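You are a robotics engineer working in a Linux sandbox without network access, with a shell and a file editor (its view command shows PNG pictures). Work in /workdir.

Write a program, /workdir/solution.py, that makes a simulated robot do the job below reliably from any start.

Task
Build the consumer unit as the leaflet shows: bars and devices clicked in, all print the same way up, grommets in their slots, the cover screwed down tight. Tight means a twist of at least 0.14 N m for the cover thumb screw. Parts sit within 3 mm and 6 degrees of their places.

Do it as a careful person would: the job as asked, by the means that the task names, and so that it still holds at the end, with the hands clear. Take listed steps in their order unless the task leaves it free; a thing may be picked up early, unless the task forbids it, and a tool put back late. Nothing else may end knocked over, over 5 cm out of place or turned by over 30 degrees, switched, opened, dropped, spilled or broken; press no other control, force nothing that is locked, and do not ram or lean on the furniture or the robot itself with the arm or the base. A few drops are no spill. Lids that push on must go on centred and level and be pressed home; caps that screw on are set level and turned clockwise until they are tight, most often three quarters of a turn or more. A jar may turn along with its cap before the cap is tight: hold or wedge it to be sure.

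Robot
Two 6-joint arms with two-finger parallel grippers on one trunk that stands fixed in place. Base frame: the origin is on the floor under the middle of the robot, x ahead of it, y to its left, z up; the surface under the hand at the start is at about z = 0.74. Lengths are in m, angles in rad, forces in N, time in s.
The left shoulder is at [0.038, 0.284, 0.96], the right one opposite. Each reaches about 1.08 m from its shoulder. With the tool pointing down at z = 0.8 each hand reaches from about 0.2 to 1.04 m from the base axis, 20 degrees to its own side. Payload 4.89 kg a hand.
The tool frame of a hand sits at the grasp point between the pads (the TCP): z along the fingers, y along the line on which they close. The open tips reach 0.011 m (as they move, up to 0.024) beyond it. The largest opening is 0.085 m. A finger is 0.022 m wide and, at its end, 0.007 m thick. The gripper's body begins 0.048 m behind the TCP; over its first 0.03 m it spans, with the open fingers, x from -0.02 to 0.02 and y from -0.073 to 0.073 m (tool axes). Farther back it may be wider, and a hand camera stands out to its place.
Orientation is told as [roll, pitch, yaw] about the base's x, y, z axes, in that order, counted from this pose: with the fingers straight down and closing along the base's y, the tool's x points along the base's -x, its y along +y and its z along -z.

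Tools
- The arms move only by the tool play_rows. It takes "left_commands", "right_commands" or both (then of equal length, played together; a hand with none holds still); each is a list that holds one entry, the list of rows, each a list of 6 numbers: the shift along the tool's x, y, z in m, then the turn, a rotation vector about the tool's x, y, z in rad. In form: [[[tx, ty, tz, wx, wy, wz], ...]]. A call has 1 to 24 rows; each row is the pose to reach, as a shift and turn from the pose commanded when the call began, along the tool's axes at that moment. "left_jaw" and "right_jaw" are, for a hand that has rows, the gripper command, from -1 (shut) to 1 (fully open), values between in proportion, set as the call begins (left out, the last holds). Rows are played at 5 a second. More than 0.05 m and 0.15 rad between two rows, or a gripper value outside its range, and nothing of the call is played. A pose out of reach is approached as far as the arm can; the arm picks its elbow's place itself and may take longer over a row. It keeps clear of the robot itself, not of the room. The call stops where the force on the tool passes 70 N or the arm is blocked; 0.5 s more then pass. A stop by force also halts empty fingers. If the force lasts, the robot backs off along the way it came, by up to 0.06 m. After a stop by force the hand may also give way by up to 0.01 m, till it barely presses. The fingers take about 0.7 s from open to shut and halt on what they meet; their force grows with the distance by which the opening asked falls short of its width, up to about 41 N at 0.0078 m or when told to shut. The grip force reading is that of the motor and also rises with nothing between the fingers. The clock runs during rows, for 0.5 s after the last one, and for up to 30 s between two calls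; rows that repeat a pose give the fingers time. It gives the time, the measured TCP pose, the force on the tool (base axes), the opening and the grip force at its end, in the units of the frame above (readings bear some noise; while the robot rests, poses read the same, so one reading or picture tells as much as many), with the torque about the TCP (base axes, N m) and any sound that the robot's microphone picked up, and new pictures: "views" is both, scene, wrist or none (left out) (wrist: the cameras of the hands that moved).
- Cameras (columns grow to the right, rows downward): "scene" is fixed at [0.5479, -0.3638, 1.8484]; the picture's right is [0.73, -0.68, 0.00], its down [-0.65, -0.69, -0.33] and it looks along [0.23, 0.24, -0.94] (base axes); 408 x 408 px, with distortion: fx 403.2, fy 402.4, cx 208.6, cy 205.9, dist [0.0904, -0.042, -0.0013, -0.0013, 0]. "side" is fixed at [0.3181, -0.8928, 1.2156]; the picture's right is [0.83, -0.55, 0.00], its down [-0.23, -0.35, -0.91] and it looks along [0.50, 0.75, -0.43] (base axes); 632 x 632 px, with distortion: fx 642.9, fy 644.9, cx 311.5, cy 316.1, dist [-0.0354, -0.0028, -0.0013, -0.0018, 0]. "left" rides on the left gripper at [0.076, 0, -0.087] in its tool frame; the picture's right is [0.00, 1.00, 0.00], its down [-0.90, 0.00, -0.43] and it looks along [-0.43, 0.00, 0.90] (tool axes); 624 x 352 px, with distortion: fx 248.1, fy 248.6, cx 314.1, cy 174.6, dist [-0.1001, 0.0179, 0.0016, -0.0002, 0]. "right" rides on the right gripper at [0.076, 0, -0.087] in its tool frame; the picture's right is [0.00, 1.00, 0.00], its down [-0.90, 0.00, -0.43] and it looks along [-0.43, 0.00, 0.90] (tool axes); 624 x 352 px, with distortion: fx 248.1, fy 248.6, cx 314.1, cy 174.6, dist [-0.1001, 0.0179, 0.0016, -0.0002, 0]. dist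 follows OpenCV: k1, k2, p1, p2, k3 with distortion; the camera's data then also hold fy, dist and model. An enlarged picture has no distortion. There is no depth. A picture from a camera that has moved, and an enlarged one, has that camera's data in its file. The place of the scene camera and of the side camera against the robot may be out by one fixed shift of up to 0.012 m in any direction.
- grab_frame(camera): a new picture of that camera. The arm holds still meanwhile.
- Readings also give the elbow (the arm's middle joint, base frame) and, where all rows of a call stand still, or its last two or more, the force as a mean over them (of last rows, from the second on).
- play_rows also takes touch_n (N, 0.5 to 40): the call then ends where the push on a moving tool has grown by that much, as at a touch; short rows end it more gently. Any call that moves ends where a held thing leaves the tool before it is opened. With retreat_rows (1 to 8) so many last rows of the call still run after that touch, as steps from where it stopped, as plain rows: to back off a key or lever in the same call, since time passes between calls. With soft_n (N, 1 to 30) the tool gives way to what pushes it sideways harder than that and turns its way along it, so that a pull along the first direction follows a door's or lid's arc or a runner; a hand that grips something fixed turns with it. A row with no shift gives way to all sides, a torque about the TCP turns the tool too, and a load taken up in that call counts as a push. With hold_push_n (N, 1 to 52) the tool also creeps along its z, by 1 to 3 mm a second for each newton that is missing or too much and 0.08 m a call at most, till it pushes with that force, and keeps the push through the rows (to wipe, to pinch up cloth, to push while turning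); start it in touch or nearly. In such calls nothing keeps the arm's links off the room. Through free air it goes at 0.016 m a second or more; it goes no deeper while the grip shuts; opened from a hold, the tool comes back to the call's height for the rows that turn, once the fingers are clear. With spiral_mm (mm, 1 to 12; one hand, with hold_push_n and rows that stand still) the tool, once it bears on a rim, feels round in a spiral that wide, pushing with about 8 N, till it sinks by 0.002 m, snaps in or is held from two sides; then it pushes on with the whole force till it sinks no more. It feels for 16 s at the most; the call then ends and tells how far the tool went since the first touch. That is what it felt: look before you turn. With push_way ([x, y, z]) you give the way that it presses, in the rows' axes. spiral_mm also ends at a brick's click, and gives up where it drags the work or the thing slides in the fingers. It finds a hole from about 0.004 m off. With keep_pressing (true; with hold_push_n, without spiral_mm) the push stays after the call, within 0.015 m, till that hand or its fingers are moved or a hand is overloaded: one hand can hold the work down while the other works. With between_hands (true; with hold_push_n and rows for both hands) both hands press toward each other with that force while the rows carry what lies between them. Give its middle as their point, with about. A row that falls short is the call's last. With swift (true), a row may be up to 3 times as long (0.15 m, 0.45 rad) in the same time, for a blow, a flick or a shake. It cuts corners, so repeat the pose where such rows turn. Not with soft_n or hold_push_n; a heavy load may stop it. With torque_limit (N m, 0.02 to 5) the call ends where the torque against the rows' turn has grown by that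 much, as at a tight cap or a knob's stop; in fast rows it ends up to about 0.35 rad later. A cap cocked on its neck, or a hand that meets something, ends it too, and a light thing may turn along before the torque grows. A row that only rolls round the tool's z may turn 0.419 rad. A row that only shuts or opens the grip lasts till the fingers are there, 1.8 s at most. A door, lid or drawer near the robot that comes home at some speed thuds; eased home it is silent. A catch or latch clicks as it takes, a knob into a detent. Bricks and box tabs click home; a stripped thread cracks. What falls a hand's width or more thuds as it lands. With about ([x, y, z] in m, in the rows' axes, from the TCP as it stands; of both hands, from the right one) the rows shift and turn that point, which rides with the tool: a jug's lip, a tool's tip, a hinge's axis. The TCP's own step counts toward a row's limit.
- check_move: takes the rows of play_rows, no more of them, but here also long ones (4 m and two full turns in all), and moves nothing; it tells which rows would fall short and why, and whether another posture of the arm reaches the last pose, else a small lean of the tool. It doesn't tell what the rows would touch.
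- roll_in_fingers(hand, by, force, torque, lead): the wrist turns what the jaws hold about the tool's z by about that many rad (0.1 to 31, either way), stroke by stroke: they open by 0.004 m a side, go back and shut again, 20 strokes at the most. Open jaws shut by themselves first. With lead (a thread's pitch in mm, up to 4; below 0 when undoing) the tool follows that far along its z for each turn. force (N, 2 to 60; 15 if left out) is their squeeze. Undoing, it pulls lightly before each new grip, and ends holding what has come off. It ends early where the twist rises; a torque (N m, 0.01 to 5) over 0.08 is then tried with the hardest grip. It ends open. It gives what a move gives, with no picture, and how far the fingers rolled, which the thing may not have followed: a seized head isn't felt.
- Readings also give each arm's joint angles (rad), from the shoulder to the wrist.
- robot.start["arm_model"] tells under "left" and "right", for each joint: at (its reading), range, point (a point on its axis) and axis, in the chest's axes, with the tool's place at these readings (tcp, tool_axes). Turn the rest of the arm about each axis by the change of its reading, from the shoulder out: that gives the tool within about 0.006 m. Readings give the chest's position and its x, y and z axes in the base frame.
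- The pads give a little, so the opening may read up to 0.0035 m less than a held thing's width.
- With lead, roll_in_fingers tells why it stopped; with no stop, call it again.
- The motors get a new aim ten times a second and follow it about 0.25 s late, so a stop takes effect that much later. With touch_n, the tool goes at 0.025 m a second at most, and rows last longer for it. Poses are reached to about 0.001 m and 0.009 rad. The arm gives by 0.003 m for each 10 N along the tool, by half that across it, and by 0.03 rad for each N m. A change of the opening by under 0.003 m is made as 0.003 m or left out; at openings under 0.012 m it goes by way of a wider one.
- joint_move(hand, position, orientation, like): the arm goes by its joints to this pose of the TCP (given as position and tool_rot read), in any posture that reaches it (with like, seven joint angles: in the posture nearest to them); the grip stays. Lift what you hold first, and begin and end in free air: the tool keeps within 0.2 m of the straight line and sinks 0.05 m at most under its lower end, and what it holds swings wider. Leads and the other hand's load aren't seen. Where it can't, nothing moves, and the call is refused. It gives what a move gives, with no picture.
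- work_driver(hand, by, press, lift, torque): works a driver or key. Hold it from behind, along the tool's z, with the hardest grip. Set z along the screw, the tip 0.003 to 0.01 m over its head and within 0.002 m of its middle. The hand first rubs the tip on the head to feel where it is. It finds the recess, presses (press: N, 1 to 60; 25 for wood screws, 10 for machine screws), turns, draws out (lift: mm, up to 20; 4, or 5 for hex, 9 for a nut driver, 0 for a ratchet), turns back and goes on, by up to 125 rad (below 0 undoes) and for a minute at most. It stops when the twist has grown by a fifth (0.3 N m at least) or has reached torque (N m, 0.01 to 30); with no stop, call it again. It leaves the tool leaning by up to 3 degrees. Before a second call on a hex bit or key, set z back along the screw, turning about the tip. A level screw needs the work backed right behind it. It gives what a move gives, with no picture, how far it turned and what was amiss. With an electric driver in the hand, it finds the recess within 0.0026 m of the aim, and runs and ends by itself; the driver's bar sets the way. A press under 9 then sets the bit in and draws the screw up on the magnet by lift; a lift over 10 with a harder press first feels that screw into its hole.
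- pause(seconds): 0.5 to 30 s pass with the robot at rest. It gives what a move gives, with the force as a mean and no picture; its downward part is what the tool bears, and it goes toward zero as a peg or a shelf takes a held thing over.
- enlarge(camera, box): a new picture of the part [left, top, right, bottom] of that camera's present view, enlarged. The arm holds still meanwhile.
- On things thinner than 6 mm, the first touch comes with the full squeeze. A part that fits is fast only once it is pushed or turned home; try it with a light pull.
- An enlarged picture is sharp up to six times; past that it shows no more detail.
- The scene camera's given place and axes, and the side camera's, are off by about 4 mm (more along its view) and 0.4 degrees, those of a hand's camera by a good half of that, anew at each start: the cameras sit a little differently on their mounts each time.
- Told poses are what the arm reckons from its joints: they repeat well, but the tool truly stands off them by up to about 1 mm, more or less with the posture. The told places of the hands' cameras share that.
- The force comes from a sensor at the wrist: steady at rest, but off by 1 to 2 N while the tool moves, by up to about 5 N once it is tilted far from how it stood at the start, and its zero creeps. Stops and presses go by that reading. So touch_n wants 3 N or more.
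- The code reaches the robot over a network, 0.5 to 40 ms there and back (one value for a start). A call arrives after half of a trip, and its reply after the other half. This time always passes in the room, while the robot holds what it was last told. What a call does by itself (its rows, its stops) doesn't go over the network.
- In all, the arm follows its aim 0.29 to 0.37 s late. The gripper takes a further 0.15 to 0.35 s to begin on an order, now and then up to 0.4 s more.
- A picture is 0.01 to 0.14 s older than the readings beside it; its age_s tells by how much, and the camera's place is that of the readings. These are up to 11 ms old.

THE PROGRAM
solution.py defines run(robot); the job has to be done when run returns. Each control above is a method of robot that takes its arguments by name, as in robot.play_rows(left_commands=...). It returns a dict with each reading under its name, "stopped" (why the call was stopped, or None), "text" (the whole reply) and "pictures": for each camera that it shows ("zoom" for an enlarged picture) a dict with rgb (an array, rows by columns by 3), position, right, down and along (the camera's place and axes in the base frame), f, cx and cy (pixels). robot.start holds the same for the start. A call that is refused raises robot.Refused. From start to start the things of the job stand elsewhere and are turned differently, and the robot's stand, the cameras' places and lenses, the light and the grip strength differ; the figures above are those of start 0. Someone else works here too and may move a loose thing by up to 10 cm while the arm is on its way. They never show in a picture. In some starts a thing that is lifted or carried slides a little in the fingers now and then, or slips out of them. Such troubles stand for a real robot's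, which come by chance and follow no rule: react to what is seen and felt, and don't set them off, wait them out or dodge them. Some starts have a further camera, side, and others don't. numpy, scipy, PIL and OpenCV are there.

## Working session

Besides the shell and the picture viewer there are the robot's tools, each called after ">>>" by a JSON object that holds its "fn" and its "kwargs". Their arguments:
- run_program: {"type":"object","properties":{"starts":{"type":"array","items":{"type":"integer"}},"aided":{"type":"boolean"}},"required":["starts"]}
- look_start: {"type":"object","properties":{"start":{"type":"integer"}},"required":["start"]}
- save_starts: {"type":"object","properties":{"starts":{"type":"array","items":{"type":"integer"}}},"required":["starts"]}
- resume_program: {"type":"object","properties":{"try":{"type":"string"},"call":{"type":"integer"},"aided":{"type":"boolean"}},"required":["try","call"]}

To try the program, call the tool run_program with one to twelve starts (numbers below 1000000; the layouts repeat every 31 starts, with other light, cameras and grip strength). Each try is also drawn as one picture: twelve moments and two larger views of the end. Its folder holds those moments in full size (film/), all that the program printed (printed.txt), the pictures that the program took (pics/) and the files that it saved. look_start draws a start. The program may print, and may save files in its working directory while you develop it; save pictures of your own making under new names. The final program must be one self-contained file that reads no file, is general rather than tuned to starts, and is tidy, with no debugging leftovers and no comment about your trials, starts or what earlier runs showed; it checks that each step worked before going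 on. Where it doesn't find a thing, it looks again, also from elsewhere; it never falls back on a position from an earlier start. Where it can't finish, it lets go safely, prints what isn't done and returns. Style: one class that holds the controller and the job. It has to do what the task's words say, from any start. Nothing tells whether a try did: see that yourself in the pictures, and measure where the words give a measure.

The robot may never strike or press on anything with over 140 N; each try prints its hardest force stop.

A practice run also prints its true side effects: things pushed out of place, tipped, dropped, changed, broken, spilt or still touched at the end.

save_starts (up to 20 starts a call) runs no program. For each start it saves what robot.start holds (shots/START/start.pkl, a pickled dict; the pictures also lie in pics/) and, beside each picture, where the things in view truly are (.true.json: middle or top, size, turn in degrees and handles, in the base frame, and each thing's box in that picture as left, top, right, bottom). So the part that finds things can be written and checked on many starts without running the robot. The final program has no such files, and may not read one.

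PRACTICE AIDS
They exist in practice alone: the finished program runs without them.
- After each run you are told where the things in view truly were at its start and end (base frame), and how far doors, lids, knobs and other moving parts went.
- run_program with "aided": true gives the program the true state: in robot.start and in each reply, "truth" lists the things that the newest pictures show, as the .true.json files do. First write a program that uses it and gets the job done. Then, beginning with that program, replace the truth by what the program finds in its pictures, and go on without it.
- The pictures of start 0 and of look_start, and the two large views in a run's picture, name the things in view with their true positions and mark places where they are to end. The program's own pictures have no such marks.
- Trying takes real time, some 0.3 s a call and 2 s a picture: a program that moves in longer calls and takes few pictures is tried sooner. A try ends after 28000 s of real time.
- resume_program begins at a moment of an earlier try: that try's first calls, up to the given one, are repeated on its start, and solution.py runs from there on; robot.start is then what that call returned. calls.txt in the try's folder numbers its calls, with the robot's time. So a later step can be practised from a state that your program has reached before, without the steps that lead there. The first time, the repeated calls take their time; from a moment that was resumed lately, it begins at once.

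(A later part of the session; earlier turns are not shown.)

```bash
cd /workdir && cat src/c_arm.py src/d_vision.py
```

```text
# ---------------------------------------------------------------- arm and gripper

UPPER_ARM, FOREARM, ARM_OFFSET, WRIST_LINK, TOOL_LENGTH = 0.425, 0.392, 0.134, 0.100, 0.242
JOINT_LOW = np.array([-2.9, -1.6, 0.22, -1.1, 0.25, -2.98])
JOINT_HIGH = np.array([2.9, 1.9, 2.6, 4.7, 2.89, 2.98])
OPEN = 0.085
CAMERA = pose((0.076, 0, -0.087), turn("y", -25.45) @ turn("z", 90))


def arm_base(hand):
    return np.array([0.06, SIDE[hand] * 0.42, 0.96])


def arm_chain(hand, joints):
    """The tool's pose, and the places of elbow, forearm end, first and second wrist joint."""
    side = SIDE[hand]
    heading, shoulder, elbow, wrist, lean, roll = joints
    swing = Rotation.from_euler("z", -side * heading).as_matrix()
    pitch = shoulder + elbow - wrist
    first = UPPER_ARM * np.array([np.sin(shoulder), 0, np.cos(shoulder)])
    second = first + FOREARM * np.array([np.sin(shoulder + elbow), 0, np.cos(shoulder + elbow)])
    third = second - [0, side * ARM_OFFSET, 0]
    fourth = third + WRIST_LINK * np.array([np.cos(pitch), 0, -np.sin(pitch)])
    places = carried(pose(arm_base(hand), swing), [first, second, third, fourth])
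    axes = swing @ Rotation.from_euler("YXZ", [pitch, side * (lean - np.pi / 2), side * roll]).as_matrix() @ POINT_DOWN
    return pose(places[3] + TOOL_LENGTH * axes[:, 2], axes), places


def arm_joints(hand, tools):
    """Joint angles (elbow up) for one tool pose or a stack of them, and which are within reach."""
    side, axes = SIDE[hand], tools[..., :3, :3] @ POINT_DOWN
    wrist = tools[..., :3, 3] - TOOL_LENGTH * tools[..., :3, 2] - arm_base(hand)
    radius = np.maximum(np.hypot(wrist[..., 0], wrist[..., 1]), ARM_OFFSET + 1e-6)
    heading = np.arctan2(wrist[..., 1], wrist[..., 0]) + side * np.arcsin(ARM_OFFSET / radius)
    cos, sin = np.cos(heading)[..., None], np.sin(heading)[..., None]
    outward, sideways = cos * axes[..., 0, :] + sin * axes[..., 1, :], cos * axes[..., 1, :] - sin * axes[..., 0, :]
    pitch = np.arctan2(outward[..., 2], axes[..., 2, 2])
    far = np.sqrt(radius ** 2 - ARM_OFFSET ** 2) - WRIST_LINK * np.cos(pitch)
    high = wrist[..., 2] + WRIST_LINK * np.sin(pitch)
    elbow = np.arccos(np.clip((far ** 2 + high ** 2 - UPPER_ARM ** 2 - FOREARM ** 2) / (2 * UPPER_ARM * FOREARM), -1, 1))
    shoulder = np.arctan2(far, high) - np.arctan2(FOREARM * np.sin(elbow), UPPER_ARM + FOREARM * np.cos(elbow))
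    joints = np.stack([-side * heading, shoulder, elbow, shoulder + elbow - pitch,
                       np.pi / 2 - side * np.arcsin(np.clip(sideways[..., 2], -1, 1)),
                       side * np.arctan2(sideways[..., 0], sideways[..., 1])], axis=-1)
    return joints, ((joints > JOINT_LOW) & (joints < JOINT_HIGH)).all(axis=-1)


def tip_reach(width):
    """How far the finger tips stand beyond the tool's origin at this opening."""
    return np.sqrt(0.0575 ** 2 - (0.037 - (OPEN - width) / 2) ** 2) - 0.033


def finger_solids(opening, grow=0.0):
    """Pad, knuckle and links of both fingers at an opening in mm."""
    tip, inner, solids = tip_reach(opening * MM) / MM, opening / 2, []
    for side in (-1, 1):
        for levels in (((tip + grow, 8.5, inner, inner + 7), (tip - 4, 11, inner, inner + 7.5),
                        (tip - 38, 11, inner, inner + 14)),
                       ((tip - 30, 14, inner + 7, inner + 14), (tip - 39, 19.5, inner + 1, inner + 20),
                        (tip - 48, 19.5, inner, inner + 32), (-78, 19.5, 7, 69), (-95, 19.5, 7, 69))):
            solids.append(solid([(i * (half + grow), side * y, z) for z, half, near, far in levels
                                 for i in (-1, 1) for y in (near - grow / 2, far + grow)], "dark"))
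    return solids


@lru_cache(maxsize=None)
def hand_outline(opening):
    """What the gripper hides from its camera, at an opening in mm."""
    solids = finger_solids(opening, grow=1.5) + [box((-22, 22), (-45, 45), (-100, -56), "dark")]
    return Record(planes=plane_stack(solids), centre=np.array([0, 0, -0.04]), radius=0.11)
# ---------------------------------------------------------------- pictures

def project(view, points):
    """Pixels and depths of base-frame points."""
    local = carried(inverse(view.pose), points)
    depth = local[:, 2]
    x, y = (np.clip(local[:, k] / np.maximum(depth, 1e-3), -2.0, 2.0) for k in (0, 1))
    k1, k2, p1, p2, k3 = view.dist
    r2 = x * x + y * y
    radial = 1 + r2 * (k1 + r2 * (k2 + r2 * k3))
    x, y = (x * radial + 2 * p1 * x * y + p2 * (r2 + 2 * x * x),
            y * radial + p1 * (r2 + 2 * y * y) + 2 * p2 * x * y)
    return np.stack([x, y], axis=1) * view.focal + view.centre, depth


def in_frame(view, pixels, depth, margin):
    size = np.array(view.rgb.shape[1::-1])
    return (depth > 0.03) & (pixels >= margin).all(axis=1) & (pixels <= size - 1 - margin).all(axis=1)


def sample(image, pixels):
    pixels = np.asarray(pixels, np.float32)
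    return cv2.remap(image, pixels[..., 0], pixels[..., 1], cv2.INTER_LINEAR, borderMode=cv2.BORDER_REPLICATE)


def hidden(points, eye, things):
    """Which points one of the things (model, pose) hides from the eye."""
    out = np.zeros(len(points), bool)
    rays = unit(eye - points)
    for model, frame in things:
        offset = carried(frame, model.centre) - points
        along = np.maximum((offset * rays).sum(axis=1), 0)
        near = np.flatnonzero(~out & (np.linalg.norm(offset - along[:, None] * rays, axis=1) < model.radius))
        if len(near):
            normals = model.planes[..., :3].reshape(-1, 3).T
            size = (len(near),) + model.planes.shape[:2]
            height = (carried(inverse(frame), points[near]) @ normals).reshape(size) + model.planes[..., 3]
            slope = (rays[near] @ frame[:3, :3] @ normals).reshape(size)
            slope[np.abs(slope) < 1e-9] = 1e-9
            cut = -(height + 0.08 * MM) / slope
            enter = np.where(slope < 0, cut, 0).max(axis=2).clip(0)
            leave = np.where(slope > 0, cut, np.inf).min(axis=2)
            out[near] = (leave > enter).any(axis=1)
    return out


def visible_edges(view, model, frame, things):
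    """The model's edge samples that this view shows."""
    edges = model.edges
    points, eye = carried(frame, edges[:, :3]), view.pose[:3, 3]
    rays = unit(eye - points) @ frame[:3, :3]
    first, second = (rays * edges[:, 6:9]).sum(axis=1), (rays * edges[:, 9:12]).sum(axis=1)
    keep = in_frame(view, *project(view, points), 4) & (np.maximum(first, second) > 0)
    keep &= ((edges[:, 12] == 0) | (first * second < 0)) & (np.abs((rays * edges[:, 3:6]).sum(axis=1)) < 0.95)
    keep[keep] = ~hidden(points[keep], eye, [(model, frame), (view.hand_model, view.tool)] + things)
    return edges[keep]


def edge_lines(view, frame, edges):
    """Places, pixels, pixel normals and pixels per metre of edge samples."""
    points = carried(frame, edges[:, :3])
    pixels, depth = project(view, points)
    along = unit(project(view, points + 0.2 * MM * edges[:, 3:6] @ frame[:3, :3].T)[0] - pixels)
    return points, pixels, along[:, ::-1] * [1, -1], view.focal[0] / depth


def edge_contrast(view, pixels, normals, offsets):
    """How clear an edge lies across each normal at these pixel offsets: 1 is about the least that counts."""
    along = normals[:, ::-1] * [-1, 1]
    offsets = np.r_[offsets[0] - 1, offsets, offsets[-1] + 1]
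    line = pixels[:, None] + offsets[None, :, None] * normals[:, None]
    strips = [sample(view.image, line + k * along[:, None]) for k in (-2, 0, 2)]
    mean = sum(strips) / 3
    across = np.linalg.norm(mean[:, 2:] - mean[:, :-2], axis=2)
    lengthwise = np.linalg.norm(strips[2] - strips[0], axis=2)[:, 1:-1] / 2
    return across, np.maximum(across - lengthwise, 0) / (5 + 0.09 * mean[:, 1:-1].mean(axis=2))


def match_edges(view, pixels, normals, reach):
    """Offset in pixels to the nearest clear edge along each normal, and a weight for it."""
    span = int(np.ceil(reach)) + 1
    offsets = np.arange(-span, span + 1.0)
    across, contrast = edge_contrast(view, pixels, normals, offsets)
    before, here, after = across[:, :-2], across[:, 1:-1], across[:, 2:]
    worth = np.where((here >= before) & (here > after), np.tanh(contrast[:, 1:-1] / 2.5), 0)
    best = (worth * np.exp(-0.5 * (offsets[1:-1] / (0.6 * reach)) ** 2)).argmax(axis=1)
    pick = np.arange(len(best)), best
    bend = np.minimum(before[pick] - 2 * here[pick] + after[pick], -1e-6)
    fine = np.clip(0.5 * (before[pick] - after[pick]) / bend, -0.5, 0.5)
    return offsets[1:-1][best] + fine, np.clip(3 * worth[pick] - 0.5, 0, 1)


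def edge_equations(view, frame, edges, reach):
    """Weighted linear equations for a base-frame shift of each edge sample (reach in metres)."""
    points, pixels, normals, scale = edge_lines(view, frame, edges)
    reach = max(1.5, reach * np.median(scale))
    offset, weight = match_edges(view, pixels, normals, reach)
    slopes = np.stack([((project(view, points + 1e-4 * axis)[0] - pixels) * normals).sum(axis=1) / 1e-4
                       for axis in np.eye(3)], axis=1)
    weight = np.sqrt(weight / (1 + (offset / (0.4 * reach)) ** 2)) / (0.6 + 0.3 * reach)
    return points, slopes * weight[:, None], offset * weight


def twist_columns(frame, points, slopes):
    """Slopes against a shift and turn of the frame, in its own axes."""
    return np.hstack([slopes @ frame[:3, :3], np.cross(points - frame[:3, 3], slopes) @ frame[:3, :3]])


def fit(model, frame, views, things, freedom, reaches=(4, 3, 2, 1.2, 0.7, 0.5)):
    """Fit a pose to the edges in the views. freedom is (axes, spreads): how far it may shift and turn."""
    axes, spreads = freedom
    pivot = pose(carried(frame, model.centre), axes)
    held, step = inverse(pivot) @ frame, np.zeros(6)
    for reach in reaches:
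        seen = [(view, visible_edges(view, model, frame, things)) for view in views]
        for _ in range(2):
            rows, values = [np.diag(1 / spreads)], [-step / spreads]
            for view, edges in seen:
                if len(edges) >= 6:
                    points, slopes, offsets = edge_equations(view, frame, edges, reach * MM)
                    rows.append(twist_columns(pose(carried(frame, model.centre), axes), points, slopes) / 3)
                    values.append(offsets / 3)
            step += np.linalg.lstsq(np.vstack(rows), np.concatenate(values), rcond=None)[0]
            frame = pivot @ pose_of(step) @ held
    return frame


def edge_support(model, frame, views, things):
    """The share of the visible edge samples that lie on an edge of the picture, and their number."""
    hits = []
    for view in views:
        edges = visible_edges(view, model, frame, things)
        if len(edges) >= 6:
            _, pixels, normals, scale = edge_lines(view, frame, edges)
            offset, weight = match_edges(view, pixels, normals, 2.0)
            hits.append(weight * np.exp(-0.5 * (offset / np.maximum(0.8, 0.45 * MM * scale)) ** 2))
    hits = np.concatenate(hits) if hits else np.zeros(0)
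    return (hits.mean() if len(hits) else 0.0), len(hits)
```

```bash
cd /workdir && cat dev/vis.py dev/mont.py dev/exp_base.py solution.py
```

```text
"""dev helpers on top of the src modules"""
import glob,pickle,json,os,sys
from PIL import Image
_src=''.join(open(f).read()+'\n\n' for f in sorted(glob.glob('/workdir/src/[a-f]_*.py')))
open('/workdir/tmp/_core.py','w').write(_src)
exec(compile(_src,'/workdir/tmp/_core.py','exec'))
np.set_printoptions(precision=4,suppress=True,linewidth=200)
def mkview(p,hand='left',width=85,mount=np.eye(4)):
    R=Rotation.from_matrix(np.stack([p['right'],p['down'],p['along']],1)).as_matrix()
    told=pose(p['position'],R)
    return Record(rgb=p['rgb'],image=cv2.GaussianBlur(p['rgb'].astype(np.float32),(0,0),0.7),told=told,pose=told@mount,hand=hand,
        focal=np.array([p['f'],p.get('fy',p['f'])]),centre=np.array([p['cx'],p['cy']]),dist=np.array(p.get('dist',np.zeros(5))),
        tool=told@inverse(CAMERA),hand_model=hand_outline(width))
def loadpic(path):
    p=json.load(open(path[:-4]+'.json')); p['rgb']=np.array(Image.open(path).convert('RGB')); return p
def overlay(view,items,things=[],scale=2,gamma=0.75,color=(0,255,255)):
    im=cv2.resize((255*(view.rgb/255.)**gamma).astype(np.uint8),None,fx=scale,fy=scale,interpolation=cv2.INTER_CUBIC)
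    for k,(m,f) in enumerate(items):
        e=visible_edges(view,m,f,things+[t for j,t in enumerate(items) if j!=k])
        if len(e)==0: continue
        for u in (project(view,carried(f,e[:,:3]))[0]+0.5)*scale-0.5:
            cv2.circle(im,(int(round(u[0]*4)),int(round(u[1]*4))),3,color,-1,cv2.LINE_AA,2)
    return im
from mont import mont
import sys
from PIL import Image, ImageDraw
def mont(files,cols,out='tmp/a.png',rot=0,scale=1.0,label=True):
    ims=[(Image.open(f) if isinstance(f,str) else Image.fromarray(f)).convert('RGB').rotate(rot) for f in files]
    ims=[i.resize((int(i.width*scale),int(i.height*scale)),Image.LANCZOS) for i in ims]
    w=max(i.width for i in ims);h=max(i.height for i in ims)
    W=Image.new('RGB',(w*cols,h*((len(ims)+cols-1)//cols)))
    for k,i in enumerate(ims):
        if label and isinstance(files[k],str): ImageDraw.Draw(i).text((2,2),files[k].split('/')[-1][:-4],fill=(255,255,0))
        W.paste(i,(w*(k%cols),h*(k//cols)))
    W.save(out)
if __name__=='__main__':
    mont(sys.argv[4:],int(sys.argv[1]),rot=int(sys.argv[2]),scale=float(sys.argv[3]))
import time, pickle
from PIL import Image
class X:
    def __init__(s,robot):
        s.robot=robot; s.tool={}; s.width={}; s.force={}; s.read(robot.start); s.t0=time.time()
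    def read(s,r):
        s.r=r
        for h in HANDS:
            s.tool[h]=pose(r[h+'_position'],Rotation.from_euler('xyz',r[h+'_tool_rot']).as_matrix()@POINT_DOWN); s.width[h]=r[h+'_width']; s.force[h]=np.array(r[h+'_wrist_force'])
        return r
    def follow(s,h,path,opening=None,**kw):
        aim=s.tool[h]
        for k in range(0,len(path),24):
            c=path[k:k+24]; a={h+'_commands':[[step_of(inverse(aim)@p).tolist() for p in c]]}
            if opening is not None: a[h+'_jaw']=float(np.clip(opening/OPEN*2-1,-1,1))
            r=s.read(s.robot.play_rows(**a,**kw)); aim=c[-1]
            if r['stopped']: break
        return r
    def line(s,h,T,step=0.045,hold=1,**kw):
        d=step_of(inverse(s.tool[h])@T); n=int(max(np.linalg.norm(d[:3])/step,np.linalg.norm(d[3:])/0.14))+1
        return s.follow(h,[s.tool[h]@pose_of(d*(i+1)/n) for i in range(n)]+[T]*hold,**kw)
    def swing(s,h,T,**kw):
        a=arm_joints(h,s.tool[h])[0]; b,ok=arm_joints(h,T)
        if not ok: print('unreachable',b)
        for n in range(1,200):
            p=[arm_chain(h,a+(b-a)*i/n)[0] for i in range(n+1)]
            if all(gap(u,v)[0]<0.047 and gap(u,v)[1]<0.14 for u,v in zip(p,p[1:])): break
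        return s.follow(h,p[1:]+[T],**kw)
    def jaw(s,h,w): return s.follow(h,[s.tool[h]],opening=w)
    def rep(s,h,tag,ref=None):
        r=s.r; extra=[l for l in r['text'].split('\n') if not l.startswith(('left_','right_','chest','time_s')) and 'joints allow' not in l]
        d=np.array(r[h+'_position']) if ref is None else (np.array(r[h+'_position'])-ref[:3,3])*1000
        print(tag,r['time_s'],round(time.time()-s.t0),np.round(d,4 if ref is None else 1),'F',r[h+'_wrist_force'],'w',r[h+'_width'],(r['stopped'] or '')[:60],{k:v for k,v in r.items() if not k.startswith(('left_','right_','chest','time_s','text','stopped','truth','pictures','stops so')) and 'allow' not in k},[l for l in extra if not l.startswith('stop')])
    def zoom(s,h,Xp,half,name):
        v=Record(pose=s.tool[h]@CAMERA,dist=np.zeros(5),focal=np.array([248.,248]),centre=np.array([314.,175]))
        u,d=project(v,np.array([Xp])); u=u[0]; w=half/d[0]*248
        p=s.robot.enlarge(camera=h,box=[int(b) for b in (max(0,u[0]-w*1.77),max(0,u[1]-w),min(624,u[0]+w*1.77),min(352,u[1]+w))])['pictures']['zoom']
        Image.fromarray(p['rgb']).save(name+'.png'); pickle.dump(p,open(name+'.pkl','wb'))
    def truth(s,*names):
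        r=s.robot.grab_frame(camera='scene'); print([(t['name'],t['centre'],t['yaw'],t['tilt']) for t in r['truth'] if any(n in t['name'] for n in names)])
def grip(tip,yaw,tilt,w):
    R=turn('z',yaw)@turn('y',tilt)@POINT_DOWN
    return pose(np.array(tip)*MM-R[:,2]*tip_reach(w*MM),R)
def back(T,d): return T@pose((0,0,-d))
def up(T,d): return shifted(T,UP*d)
CASE=pose([0.8454,-0.0078,0.74],turn('z',-89.57))
"""Builds the consumer unit of the leaflet with two arms and their hand cameras.

Every part has a small model of convex solids. The hand cameras survey the table, colour proposes
where each part lies, and a fit of the model's edges gives its pose. A planner finds a grip that
suits both the pick and the seat, by way of the table or the screw stand where a part has to be
turned or handed to the other arm. Parts are measured again in the fingers, pressed home and checked.
"""
from functools import lru_cache
from itertools import combinations, product
from types import SimpleNamespace as Record

import cv2
import numpy as np
from scipy.spatial import ConvexHull
from scipy.spatial.transform import Rotation

MM = 0.001
TABLE = 0.74
HANDS = ("left", "right")
SIDE = {"left": 1.0, "right": -1.0}
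UP = np.array([0.0, 0.0, 1.0])
POINT_DOWN = np.diag([-1.0, 1.0, -1.0])


# ---------------------------------------------------------------- poses

def turn(axis, degrees):
    """Rotation matrix about the x, y or z axis."""
    return Rotation.from_euler(axis, degrees, degrees=True).as_matrix()


def pose(position=(0, 0, 0), rotation=np.eye(3)):
    out = np.eye(4)
    out[:3, :3], out[:3, 3] = rotation, position
    return out


def inverse(frame):
    return pose(-frame[:3, :3].T @ frame[:3, 3], frame[:3, :3].T)


def carried(frame, points):
    """Points of a frame, told in its parent frame."""
    return np.asarray(points) @ frame[:3, :3].T + frame[:3, 3]


def shifted(frame, step):
    return pose(frame[:3, 3] + step, frame[:3, :3])


def step_of(frame):
    """A pose as a shift and a rotation vector."""
    return np.r_[frame[:3, 3], Rotation.from_matrix(frame[:3, :3]).as_rotvec()]


def pose_of(step):
    return pose(step[:3], Rotation.from_rotvec(step[3:]).as_matrix())


def gap(first, second):
    """Distance and angle between two poses."""
    step = step_of(inverse(first) @ second)
    return np.linalg.norm(step[:3]), np.linalg.norm(step[3:])


def unit(vector):
    return vector / np.maximum(np.linalg.norm(vector, axis=-1, keepdims=True), 1e-12)


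# ---------------------------------------------------------------- solids (given in mm)

def solid(points, tone, smooth=False):
    points = np.array(points, float) * MM
    equations = ConvexHull(points).equations
    _, first = np.unique(equations.round(6) + 0.0, axis=0, return_index=True)
    return Record(points=points, planes=equations[first], tone=tone, smooth=smooth)


def box(x, y, z, tone):
    return solid(list(product(x, y, z)), tone)


def tapered(x, y, levels, tone):
    """Stacked rectangles (z, half x, half y) about one upright axis."""
    return solid([(x + i * a, y + j * b, z) for z, a, b in levels for i in (-1, 1) for j in (-1, 1)], tone)


def drum(x, y, levels, tone, sides=20):
    """Stacked circles (z, radius) about one upright axis."""
    angles = np.arange(sides) * 2 * np.pi / sides
    return solid([(x + r * np.cos(a), y + r * np.sin(a), z) for z, r in levels for a in angles], tone, True)


def plane_stack(solids):
    most = max(len(s.planes) for s in solids)
    return np.array([s.planes[np.minimum(np.arange(most), len(s.planes) - 1)] for s in solids])


def inside(planes, points):
    """For each point and solid, whether the point lies in it."""
    return (np.einsum("spk,mk->msp", planes[..., :3], points) + planes[..., 3]).max(axis=2) < 0


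def edge_samples(solids, spacing):
    """Points along the edges that can show: rows of place, direction, both face normals, roundness."""
    rows = []
    for index, s in enumerate(solids):
        touches = np.abs(s.points @ s.planes[:, :3].T + s.planes[:, 3]) < 1e-7
        for a, b in combinations(range(len(s.planes)), 2):
            ends = s.points[touches[:, a] & touches[:, b]]
            if len(ends) != 2:
                continue
            length = np.linalg.norm(ends[1] - ends[0])
            first, second = s.planes[a, :3], s.planes[b, :3]
            if length < (0.4 if s.smooth else 2.5) * MM:
                continue
            count = max(1, round(length / spacing))
            for t in (np.arange(count) + 0.5) / count:
                rows.append(np.r_[ends[0] + t * (ends[1] - ends[0]), (ends[1] - ends[0]) / length,
                                  first, second, s.smooth and first @ second > 0.8, index])
    rows = np.array(rows)
    planes, tones = plane_stack(solids), np.array([s.tone for s in solids])
    own = rows[:, 13].astype(int)
    filled, alike = [], []
    for i, j in ((1, -1), (-1, 1), (1, 1)):
        hit = inside(planes, rows[:, :3] + 0.1 * MM * (i * rows[:, 6:9] + j * rows[:, 9:12]))
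        filled.append(hit.any(axis=1))
        alike.append((hit & (tones == tones[own, None])).any(axis=1))
    count = np.sum(filled, axis=0)
    seam = (count == 1) & np.any(alike, axis=0)
    return rows[(count < 3) & ~seam]


def face_samples(solids, spacing):
    """Points on the bare faces, with their normals and tones."""
    rng = np.random.default_rng(0)
    points, normals, tones = [], [], []
    for s in solids:
        hull = ConvexHull(s.points)
        corners = s.points[hull.simplices]
        areas = np.linalg.norm(np.cross(corners[:, 1] - corners[:, 0], corners[:, 2] - corners[:, 0]), axis=1)
        chosen = rng.choice(len(areas), int(hull.area / spacing ** 2) + 1, p=areas / areas.sum())
        points.append(np.einsum("mc,mck->mk", rng.dirichlet(np.ones(3), len(chosen)), corners[chosen]))
        normals.append(hull.equations[chosen, :3])
        tones += [s.tone] * len(chosen)
    points, normals = np.vstack(points), np.vstack(normals)
    bare = ~inside(plane_stack(solids), points + 0.1 * MM * normals).any(axis=1)
    return Record(points=points[bare], normals=normals[bare], tones=np.array(tones)[bare])


def shape(body, details=(), spacing=2.5):
    """A part's model. The body hides things and can be run into; the details only show."""
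    solids = list(body) + list(details)
    lows = np.array([s.points.min(axis=0) for s in body])
    highs = np.array([s.points.max(axis=0) for s in body])
    low, high = lows.min(axis=0), highs.max(axis=0)
    return Record(body=body, planes=plane_stack(body), edges=edge_samples(solids, spacing * MM),
                  faces=face_samples(solids, 1.4 * spacing * MM), middles=(lows + highs) / 2,
                  halves=(highs - lows) / 2, corners=np.array(list(product(*zip(low, high)))),
                  centre=(low + high) / 2, radius=np.linalg.norm(high - low) / 2)
# ---------------------------------------------------------------- arm and gripper

UPPER_ARM, FOREARM, ARM_OFFSET, WRIST_LINK, TOOL_LENGTH = 0.425, 0.392, 0.134, 0.100, 0.242
JOINT_LOW = np.array([-2.9, -1.6, 0.22, -1.1, 0.25, -2.98])
JOINT_HIGH = np.array([2.9, 1.9, 2.6, 4.7, 2.89, 2.98])
OPEN = 0.085
CAMERA = pose((0.076, 0, -0.087), turn("y", -25.45) @ turn("z", 90))


def arm_base(hand):
    return np.array([0.06, SIDE[hand] * 0.42, 0.96])


def arm_chain(hand, joints):
    """The tool's pose, and the places of elbow, forearm end, first and second wrist joint."""
    side = SIDE[hand]
    heading, shoulder, elbow, wrist, lean, roll = joints
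    swing = Rotation.from_euler("z", -side * heading).as_matrix()
    pitch = shoulder + elbow - wrist
    first = UPPER_ARM * np.array([np.sin(shoulder), 0, np.cos(shoulder)])
    second = first + FOREARM * np.array([np.sin(shoulder + elbow), 0, np.cos(shoulder + elbow)])
    third = second - [0, side * ARM_OFFSET, 0]
    fourth = third + WRIST_LINK * np.array([np.cos(pitch), 0, -np.sin(pitch)])
    places = carried(pose(arm_base(hand), swing), [first, second, third, fourth])
    axes = swing @ Rotation.from_euler("YXZ", [pitch, side * (lean - np.pi / 2), side * roll]).as_matrix() @ POINT_DOWN
    return pose(places[3] + TOOL_LENGTH * axes[:, 2], axes), places


def arm_joints(hand, tools):
    """Joint angles (elbow up) for one tool pose or a stack of them, and which are within reach."""
    side, axes = SIDE[hand], tools[..., :3, :3] @ POINT_DOWN
    wrist = tools[..., :3, 3] - TOOL_LENGTH * tools[..., :3, 2] - arm_base(hand)
    radius = np.maximum(np.hypot(wrist[..., 0], wrist[..., 1]), ARM_OFFSET + 1e-6)
    heading = np.arctan2(wrist[..., 1], wrist[..., 0]) + side * np.arcsin(ARM_OFFSET / radius)
    cos, sin = np.cos(heading)[..., None], np.sin(heading)[..., None]
    outward, sideways = cos * axes[..., 0, :] + sin * axes[..., 1, :], cos * axes[..., 1, :] - sin * axes[..., 0, :]
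    pitch = np.arctan2(outward[..., 2], axes[..., 2, 2])
    far = np.sqrt(radius ** 2 - ARM_OFFSET ** 2) - WRIST_LINK * np.cos(pitch)
    high = wrist[..., 2] + WRIST_LINK * np.sin(pitch)
    elbow = np.arccos(np.clip((far ** 2 + high ** 2 - UPPER_ARM ** 2 - FOREARM ** 2) / (2 * UPPER_ARM * FOREARM), -1, 1))
    shoulder = np.arctan2(far, high) - np.arctan2(FOREARM * np.sin(elbow), UPPER_ARM + FOREARM * np.cos(elbow))
    joints = np.stack([-side * heading, shoulder, elbow, shoulder + elbow - pitch,
                       np.pi / 2 - side * np.arcsin(np.clip(sideways[..., 2], -1, 1)),
                       side * np.arctan2(sideways[..., 0], sideways[..., 1])], axis=-1)
    return joints, ((joints > JOINT_LOW) & (joints < JOINT_HIGH)).all(axis=-1)


def tip_reach(width):
    """How far the finger tips stand beyond the tool's origin at this opening."""
    return np.sqrt(0.0575 ** 2 - (0.037 - (OPEN - width) / 2) ** 2) - 0.033


def finger_solids(opening, grow=0.0):
    """Pad, knuckle and links of both fingers at an opening in mm."""
    tip, inner, solids = tip_reach(opening * MM) / MM, opening / 2, []
    for side in (-1, 1):
        for levels in (((tip + grow, 8.5, inner, inner + 7), (tip - 4, 11, inner, inner + 7.5),
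                        (tip - 38, 11, inner, inner + 14)),
                       ((tip - 30, 14, inner + 7, inner + 14), (tip - 39, 19.5, inner + 1, inner + 20),
                        (tip - 48, 19.5, inner, inner + 32), (-78, 19.5, 7, 69), (-95, 19.5, 7, 69))):
            solids.append(solid([(i * (half + grow), side * y, z) for z, half, near, far in levels
                                 for i in (-1, 1) for y in (near - grow / 2, far + grow)], "dark"))
    return solids


@lru_cache(maxsize=None)
def hand_outline(opening):
    """What the gripper hides from its camera, at an opening in mm."""
    solids = finger_solids(opening, grow=1.5) + [box((-22, 22), (-45, 45), (-100, -56), "dark")]
    return Record(planes=plane_stack(solids), centre=np.array([0, 0, -0.04]), radius=0.11)
# ---------------------------------------------------------------- pictures

def project(view, points):
    """Pixels and depths of base-frame points."""
    local = carried(inverse(view.pose), points)
    depth = local[:, 2]
    x, y = (np.clip(local[:, k] / np.maximum(depth, 1e-3), -2.0, 2.0) for k in (0, 1))
    k1, k2, p1, p2, k3 = view.dist
    r2 = x * x + y * y
    radial = 1 + r2 * (k1 + r2 * (k2 + r2 * k3))
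    x, y = (x * radial + 2 * p1 * x * y + p2 * (r2 + 2 * x * x),
            y * radial + p1 * (r2 + 2 * y * y) + 2 * p2 * x * y)
    return np.stack([x, y], axis=1) * view.focal + view.centre, depth


def in_frame(view, pixels, depth, margin):
    size = np.array(view.rgb.shape[1::-1])
    return (depth > 0.03) & (pixels >= margin).all(axis=1) & (pixels <= size - 1 - margin).all(axis=1)


def sample(image, pixels):
    pixels = np.asarray(pixels, np.float32)
    return cv2.remap(image, pixels[..., 0], pixels[..., 1], cv2.INTER_LINEAR, borderMode=cv2.BORDER_REPLICATE)


def hidden(points, eye, things):
    """Which points one of the things (model, pose) hides from the eye."""
    out = np.zeros(len(points), bool)
    rays = unit(eye - points)
    for model, frame in things:
        offset = carried(frame, model.centre) - points
        along = np.maximum((offset * rays).sum(axis=1), 0)
        near = np.flatnonzero(~out & (np.linalg.norm(offset - along[:, None] * rays, axis=1) < model.radius))
        if len(near):
            normals = model.planes[..., :3].reshape(-1, 3).T
            size = (len(near),) + model.planes.shape[:2]
            height = (carried(inverse(frame), points[near]) @ normals).reshape(size) + model.planes[..., 3]
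            slope = (rays[near] @ frame[:3, :3] @ normals).reshape(size)
            slope[np.abs(slope) < 1e-9] = 1e-9
            cut = -(height + 0.08 * MM) / slope
            enter = np.where(slope < 0, cut, 0).max(axis=2).clip(0)
            leave = np.where(slope > 0, cut, np.inf).min(axis=2)
            out[near] = (leave > enter).any(axis=1)
    return out


def visible_edges(view, model, frame, things):
    """The model's edge samples that this view shows."""
    edges = model.edges
    points, eye = carried(frame, edges[:, :3]), view.pose[:3, 3]
    rays = unit(eye - points) @ frame[:3, :3]
    first, second = (rays * edges[:, 6:9]).sum(axis=1), (rays * edges[:, 9:12]).sum(axis=1)
    keep = in_frame(view, *project(view, points), 4) & (np.maximum(first, second) > 0)
    keep &= ((edges[:, 12] == 0) | (first * second < 0)) & (np.abs((rays * edges[:, 3:6]).sum(axis=1)) < 0.95)
    keep[keep] = ~hidden(points[keep], eye, [(model, frame), (view.hand_model, view.tool)] + things)
    return edges[keep]


def edge_lines(view, frame, edges):
    """Places, pixels, pixel normals and pixels per metre of edge samples."""
    points = carried(frame, edges[:, :3])
    pixels, depth = project(view, points)
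    along = unit(project(view, points + 0.2 * MM * edges[:, 3:6] @ frame[:3, :3].T)[0] - pixels)
    return points, pixels, along[:, ::-1] * [1, -1], view.focal[0] / depth


def edge_contrast(view, pixels, normals, offsets):
    """How clear an edge lies across each normal at these pixel offsets: 1 is about the least that counts."""
    along = normals[:, ::-1] * [-1, 1]
    offsets = np.r_[offsets[0] - 1, offsets, offsets[-1] + 1]
    line = pixels[:, None] + offsets[None, :, None] * normals[:, None]
    strips = [sample(view.image, line + k * along[:, None]) for k in (-2, 0, 2)]
    mean = sum(strips) / 3
    across = np.linalg.norm(mean[:, 2:] - mean[:, :-2], axis=2)
    lengthwise = np.linalg.norm(strips[2] - strips[0], axis=2)[:, 1:-1] / 2
    return across, np.maximum(across - lengthwise, 0) / (5 + 0.09 * mean[:, 1:-1].mean(axis=2))


def match_edges(view, pixels, normals, reach):
    """Offset in pixels to the nearest clear edge along each normal, and a weight for it."""
    span = int(np.ceil(reach)) + 1
    offsets = np.arange(-span, span + 1.0)
    across, contrast = edge_contrast(view, pixels, normals, offsets)
    before, here, after = across[:, :-2], across[:, 1:-1], across[:, 2:]
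    worth = np.where((here >= before) & (here > after), np.tanh(contrast[:, 1:-1] / 2.5), 0)
    best = (worth * np.exp(-0.5 * (offsets[1:-1] / (0.6 * reach)) ** 2)).argmax(axis=1)
    pick = np.arange(len(best)), best
    bend = np.minimum(before[pick] - 2 * here[pick] + after[pick], -1e-6)
    fine = np.clip(0.5 * (before[pick] - after[pick]) / bend, -0.5, 0.5)
    return offsets[1:-1][best] + fine, np.clip(3 * worth[pick] - 0.5, 0, 1)


def edge_equations(view, frame, edges, reach):
    """Weighted linear equations for a base-frame shift of each edge sample (reach in metres)."""
    points, pixels, normals, scale = edge_lines(view, frame, edges)
    reach = max(1.5, reach * np.median(scale))
    offset, weight = match_edges(view, pixels, normals, reach)
    slopes = np.stack([((project(view, points + 1e-4 * axis)[0] - pixels) * normals).sum(axis=1) / 1e-4
                       for axis in np.eye(3)], axis=1)
    weight = np.sqrt(weight / (1 + (offset / (0.4 * reach)) ** 2)) / (0.6 + 0.3 * reach)
    return points, slopes * weight[:, None], offset * weight


def twist_columns(frame, points, slopes):
    """Slopes against a shift and turn of the frame, in its own axes."""
    return np.hstack([slopes @ frame[:3, :3], np.cross(points - frame[:3, 3], slopes) @ frame[:3, :3]])


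def fit(model, frame, views, things, freedom, reaches=(4, 3, 2, 1.2, 0.7, 0.5)):
    """Fit a pose to the edges in the views. freedom is (axes, spreads): how far it may shift and turn."""
    axes, spreads = freedom
    pivot = pose(carried(frame, model.centre), axes)
    held, step = inverse(pivot) @ frame, np.zeros(6)
    for reach in reaches:
        seen = [(view, visible_edges(view, model, frame, things)) for view in views]
        for _ in range(2):
            rows, values = [np.diag(1 / spreads)], [-step / spreads]
            for view, edges in seen:
                if len(edges) >= 6:
                    points, slopes, offsets = edge_equations(view, frame, edges, reach * MM)
                    rows.append(twist_columns(pose(carried(frame, model.centre), axes), points, slopes) / 3)
                    values.append(offsets / 3)
            step += np.linalg.lstsq(np.vstack(rows), np.concatenate(values), rcond=None)[0]
            frame = pivot @ pose_of(step) @ held
    return frame


def edge_support(model, frame, views, things):
    """The share of the visible edge samples that lie on an edge of the picture, and their number."""
    hits = []
    for view in views:
        edges = visible_edges(view, model, frame, things)
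        if len(edges) >= 6:
            _, pixels, normals, scale = edge_lines(view, frame, edges)
            offset, weight = match_edges(view, pixels, normals, 2.0)
            hits.append(weight * np.exp(-0.5 * (offset / np.maximum(0.8, 0.45 * MM * scale)) ** 2))
    hits = np.concatenate(hits) if hits else np.zeros(0)
    return (hits.mean() if len(hits) else 0.0), len(hits)
import time, pickle
from PIL import Image
class X:
    def __init__(s,robot):
        s.robot=robot; s.tool={}; s.width={}; s.force={}; s.read(robot.start); s.t0=time.time()
    def read(s,r):
        s.r=r
        for h in HANDS:
            s.tool[h]=pose(r[h+'_position'],Rotation.from_euler('xyz',r[h+'_tool_rot']).as_matrix()@POINT_DOWN); s.width[h]=r[h+'_width']; s.force[h]=np.array(r[h+'_wrist_force'])
        return r
    def follow(s,h,path,opening=None,**kw):
        aim=s.tool[h]
        for k in range(0,len(path),24):
            c=path[k:k+24]; a={h+'_commands':[[step_of(inverse(aim)@p).tolist() for p in c]]}
            if opening is not None: a[h+'_jaw']=float(np.clip(opening/OPEN*2-1,-1,1))
            r=s.read(s.robot.play_rows(**a,**kw)); aim=c[-1]
            if r['stopped']: break
        return r
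    def line(s,h,T,step=0.045,hold=1,**kw):
        d=step_of(inverse(s.tool[h])@T); n=int(max(np.linalg.norm(d[:3])/step,np.linalg.norm(d[3:])/0.14))+1
        return s.follow(h,[s.tool[h]@pose_of(d*(i+1)/n) for i in range(n)]+[T]*hold,**kw)
    def swing(s,h,T,**kw):
        a=arm_joints(h,s.tool[h])[0]; b,ok=arm_joints(h,T)
        if not ok: print('unreachable',b)
        for n in range(1,200):
            p=[arm_chain(h,a+(b-a)*i/n)[0] for i in range(n+1)]
            if all(gap(u,v)[0]<0.047 and gap(u,v)[1]<0.14 for u,v in zip(p,p[1:])): break
        return s.follow(h,p[1:]+[T],**kw)
    def jaw(s,h,w): return s.follow(h,[s.tool[h]],opening=w)
    def rep(s,h,tag,ref=None):
        r=s.r; extra=[l for l in r['text'].split('\n') if not l.startswith(('left_','right_','chest','time_s')) and 'joints allow' not in l]
        d=np.array(r[h+'_position']) if ref is None else (np.array(r[h+'_position'])-ref[:3,3])*1000
        print(tag,r['time_s'],round(time.time()-s.t0),np.round(d,4 if ref is None else 1),'F',r[h+'_wrist_force'],'w',r[h+'_width'],(r['stopped'] or '')[:60],{k:v for k,v in r.items() if not k.startswith(('left_','right_','chest','time_s','text','stopped','truth','pictures','stops so')) and 'allow' not in k},[l for l in extra if not l.startswith('stop')])
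    def zoom(s,h,Xp,half,name):
        v=Record(pose=s.tool[h]@CAMERA,dist=np.zeros(5),focal=np.array([248.,248]),centre=np.array([314.,175]))
        u,d=project(v,np.array([Xp])); u=u[0]; w=half/d[0]*248
        p=s.robot.enlarge(camera=h,box=[int(b) for b in (max(0,u[0]-w*1.77),max(0,u[1]-w),min(624,u[0]+w*1.77),min(352,u[1]+w))])['pictures']['zoom']
        Image.fromarray(p['rgb']).save(name+'.png'); pickle.dump(p,open(name+'.pkl','wb'))
    def truth(s,*names):
        r=s.robot.grab_frame(camera='scene'); print([(t['name'],t['centre'],t['yaw'],t['tilt']) for t in r['truth'] if any(n in t['name'] for n in names)])
def grip(tip,yaw,tilt,w):
    R=turn('z',yaw)@turn('y',tilt)@POINT_DOWN
    return pose(np.array(tip)*MM-R[:,2]*tip_reach(w*MM),R)
def back(T,d): return T@pose((0,0,-d))
def up(T,d): return shifted(T,UP*d)
CASE=pose([0.8454,-0.0078,0.74],turn('z',-89.57))
def viewpoints(eye,target):
    ray=unit(np.array(target)-eye); 
    tilt=Rotation.align_vectors([ray],[-UP])[0].as_matrix()
    out=[]
    for roll in range(0,360,15):
        R=tilt@turn('z',roll)@POINT_DOWN@turn('y',12)
        out.append(pose(eye-R@CAMERA[:3,3],R))
    return np.array(out)
def run(robot):
    x=X(robot)
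    x.swing('right',pose([0.42,-0.55,1.03],POINT_DOWN))
    SP={'left':[(0.66,0.45),(0.66,0.22),(0.66,0.0),(0.84,0.03),(0.84,0.25),(0.84,0.48),(0.98,0.4)],
        'right':[(0.66,-0.45),(0.66,-0.2),(0.84,-0.05),(0.84,-0.27),(0.84,-0.48),(0.98,-0.42),(0.98,-0.22)]}
    for h in HANDS:
        for sx,sy in SP[h]:
            for pull in (0,0.03,0.06,0.09,0.12):
                eye=np.array([sx,sy,TABLE+0.37]); eye[:2]-=pull*unit(eye[:2]-arm_base(h)[:2])
                V=viewpoints(eye,[sx,sy,TABLE]); q,ok=arm_joints(h,V)
                if ok.any(): break
            q0=arm_joints(h,x.tool[h])[0]; c=np.where(ok,np.abs(q-q0).sum(1),99)
            x.swing(h,V[c.argmin()]); robot.enlarge(camera=h,box=[104,0,524,236])
        x.swing(h,pose([0.42,0.55*SIDE[h],1.03],POINT_DOWN))
    print(x.r['time_s'],round(time.time()-x.t0))
```

```bash
cd /workdir && ls runs/ | head -80; ls runs/009_start0 runs/009_start0/pics; cat runs/009_start0/pics/$(ls runs/009_start0/pics | grep json | sed -n 6p); python3 dev/mont.py 3 0 0.8 $(ls runs/009_start0/pics/*zoom.png)
```

```text
002_start0
003_start0
004_start0
005_start0
006_start0
007_start0
008_start0
008_start31
008_start62
009_start0
009_start1
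009_start13
009_start14
009_start2
009_start3
009_start4
009_start5
009_start6
009_start7
009_start8
009_start9
runs/009_start0:
calls.txt
film
film.png
pics
printed.txt
solution.py

runs/009_start0/pics:
000_left.json
000_left.png
000_right.json
000_right.png
000_scene.json
000_scene.png
000_side.json
000_side.png
003_zoom.json
003_zoom.png
006_zoom.json
006_zoom.png
008_zoom.json
008_zoom.png
010_zoom.json
010_zoom.png
013_zoom.json
013_zoom.png
015_zoom.json
015_zoom.png
017_zoom.json
017_zoom.png
021_zoom.json
021_zoom.png
023_zoom.json
023_zoom.png
026_zoom.json
026_zoom.png
028_zoom.json
028_zoom.png
030_zoom.json
030_zoom.png
033_zoom.json
033_zoom.png
035_zoom.json
035_zoom.png
{"position": [0.6594, 0.2184, 1.1098], "right": [-0.2624, 0.9649, 0.004], "down": [0.9374, 0.2539, 0.2383], "along": [0.229, 0.0663, -0.9712], "f": 326.4, "cx": 311.7, "cy": 261.7, "age_s": 0.088}
```

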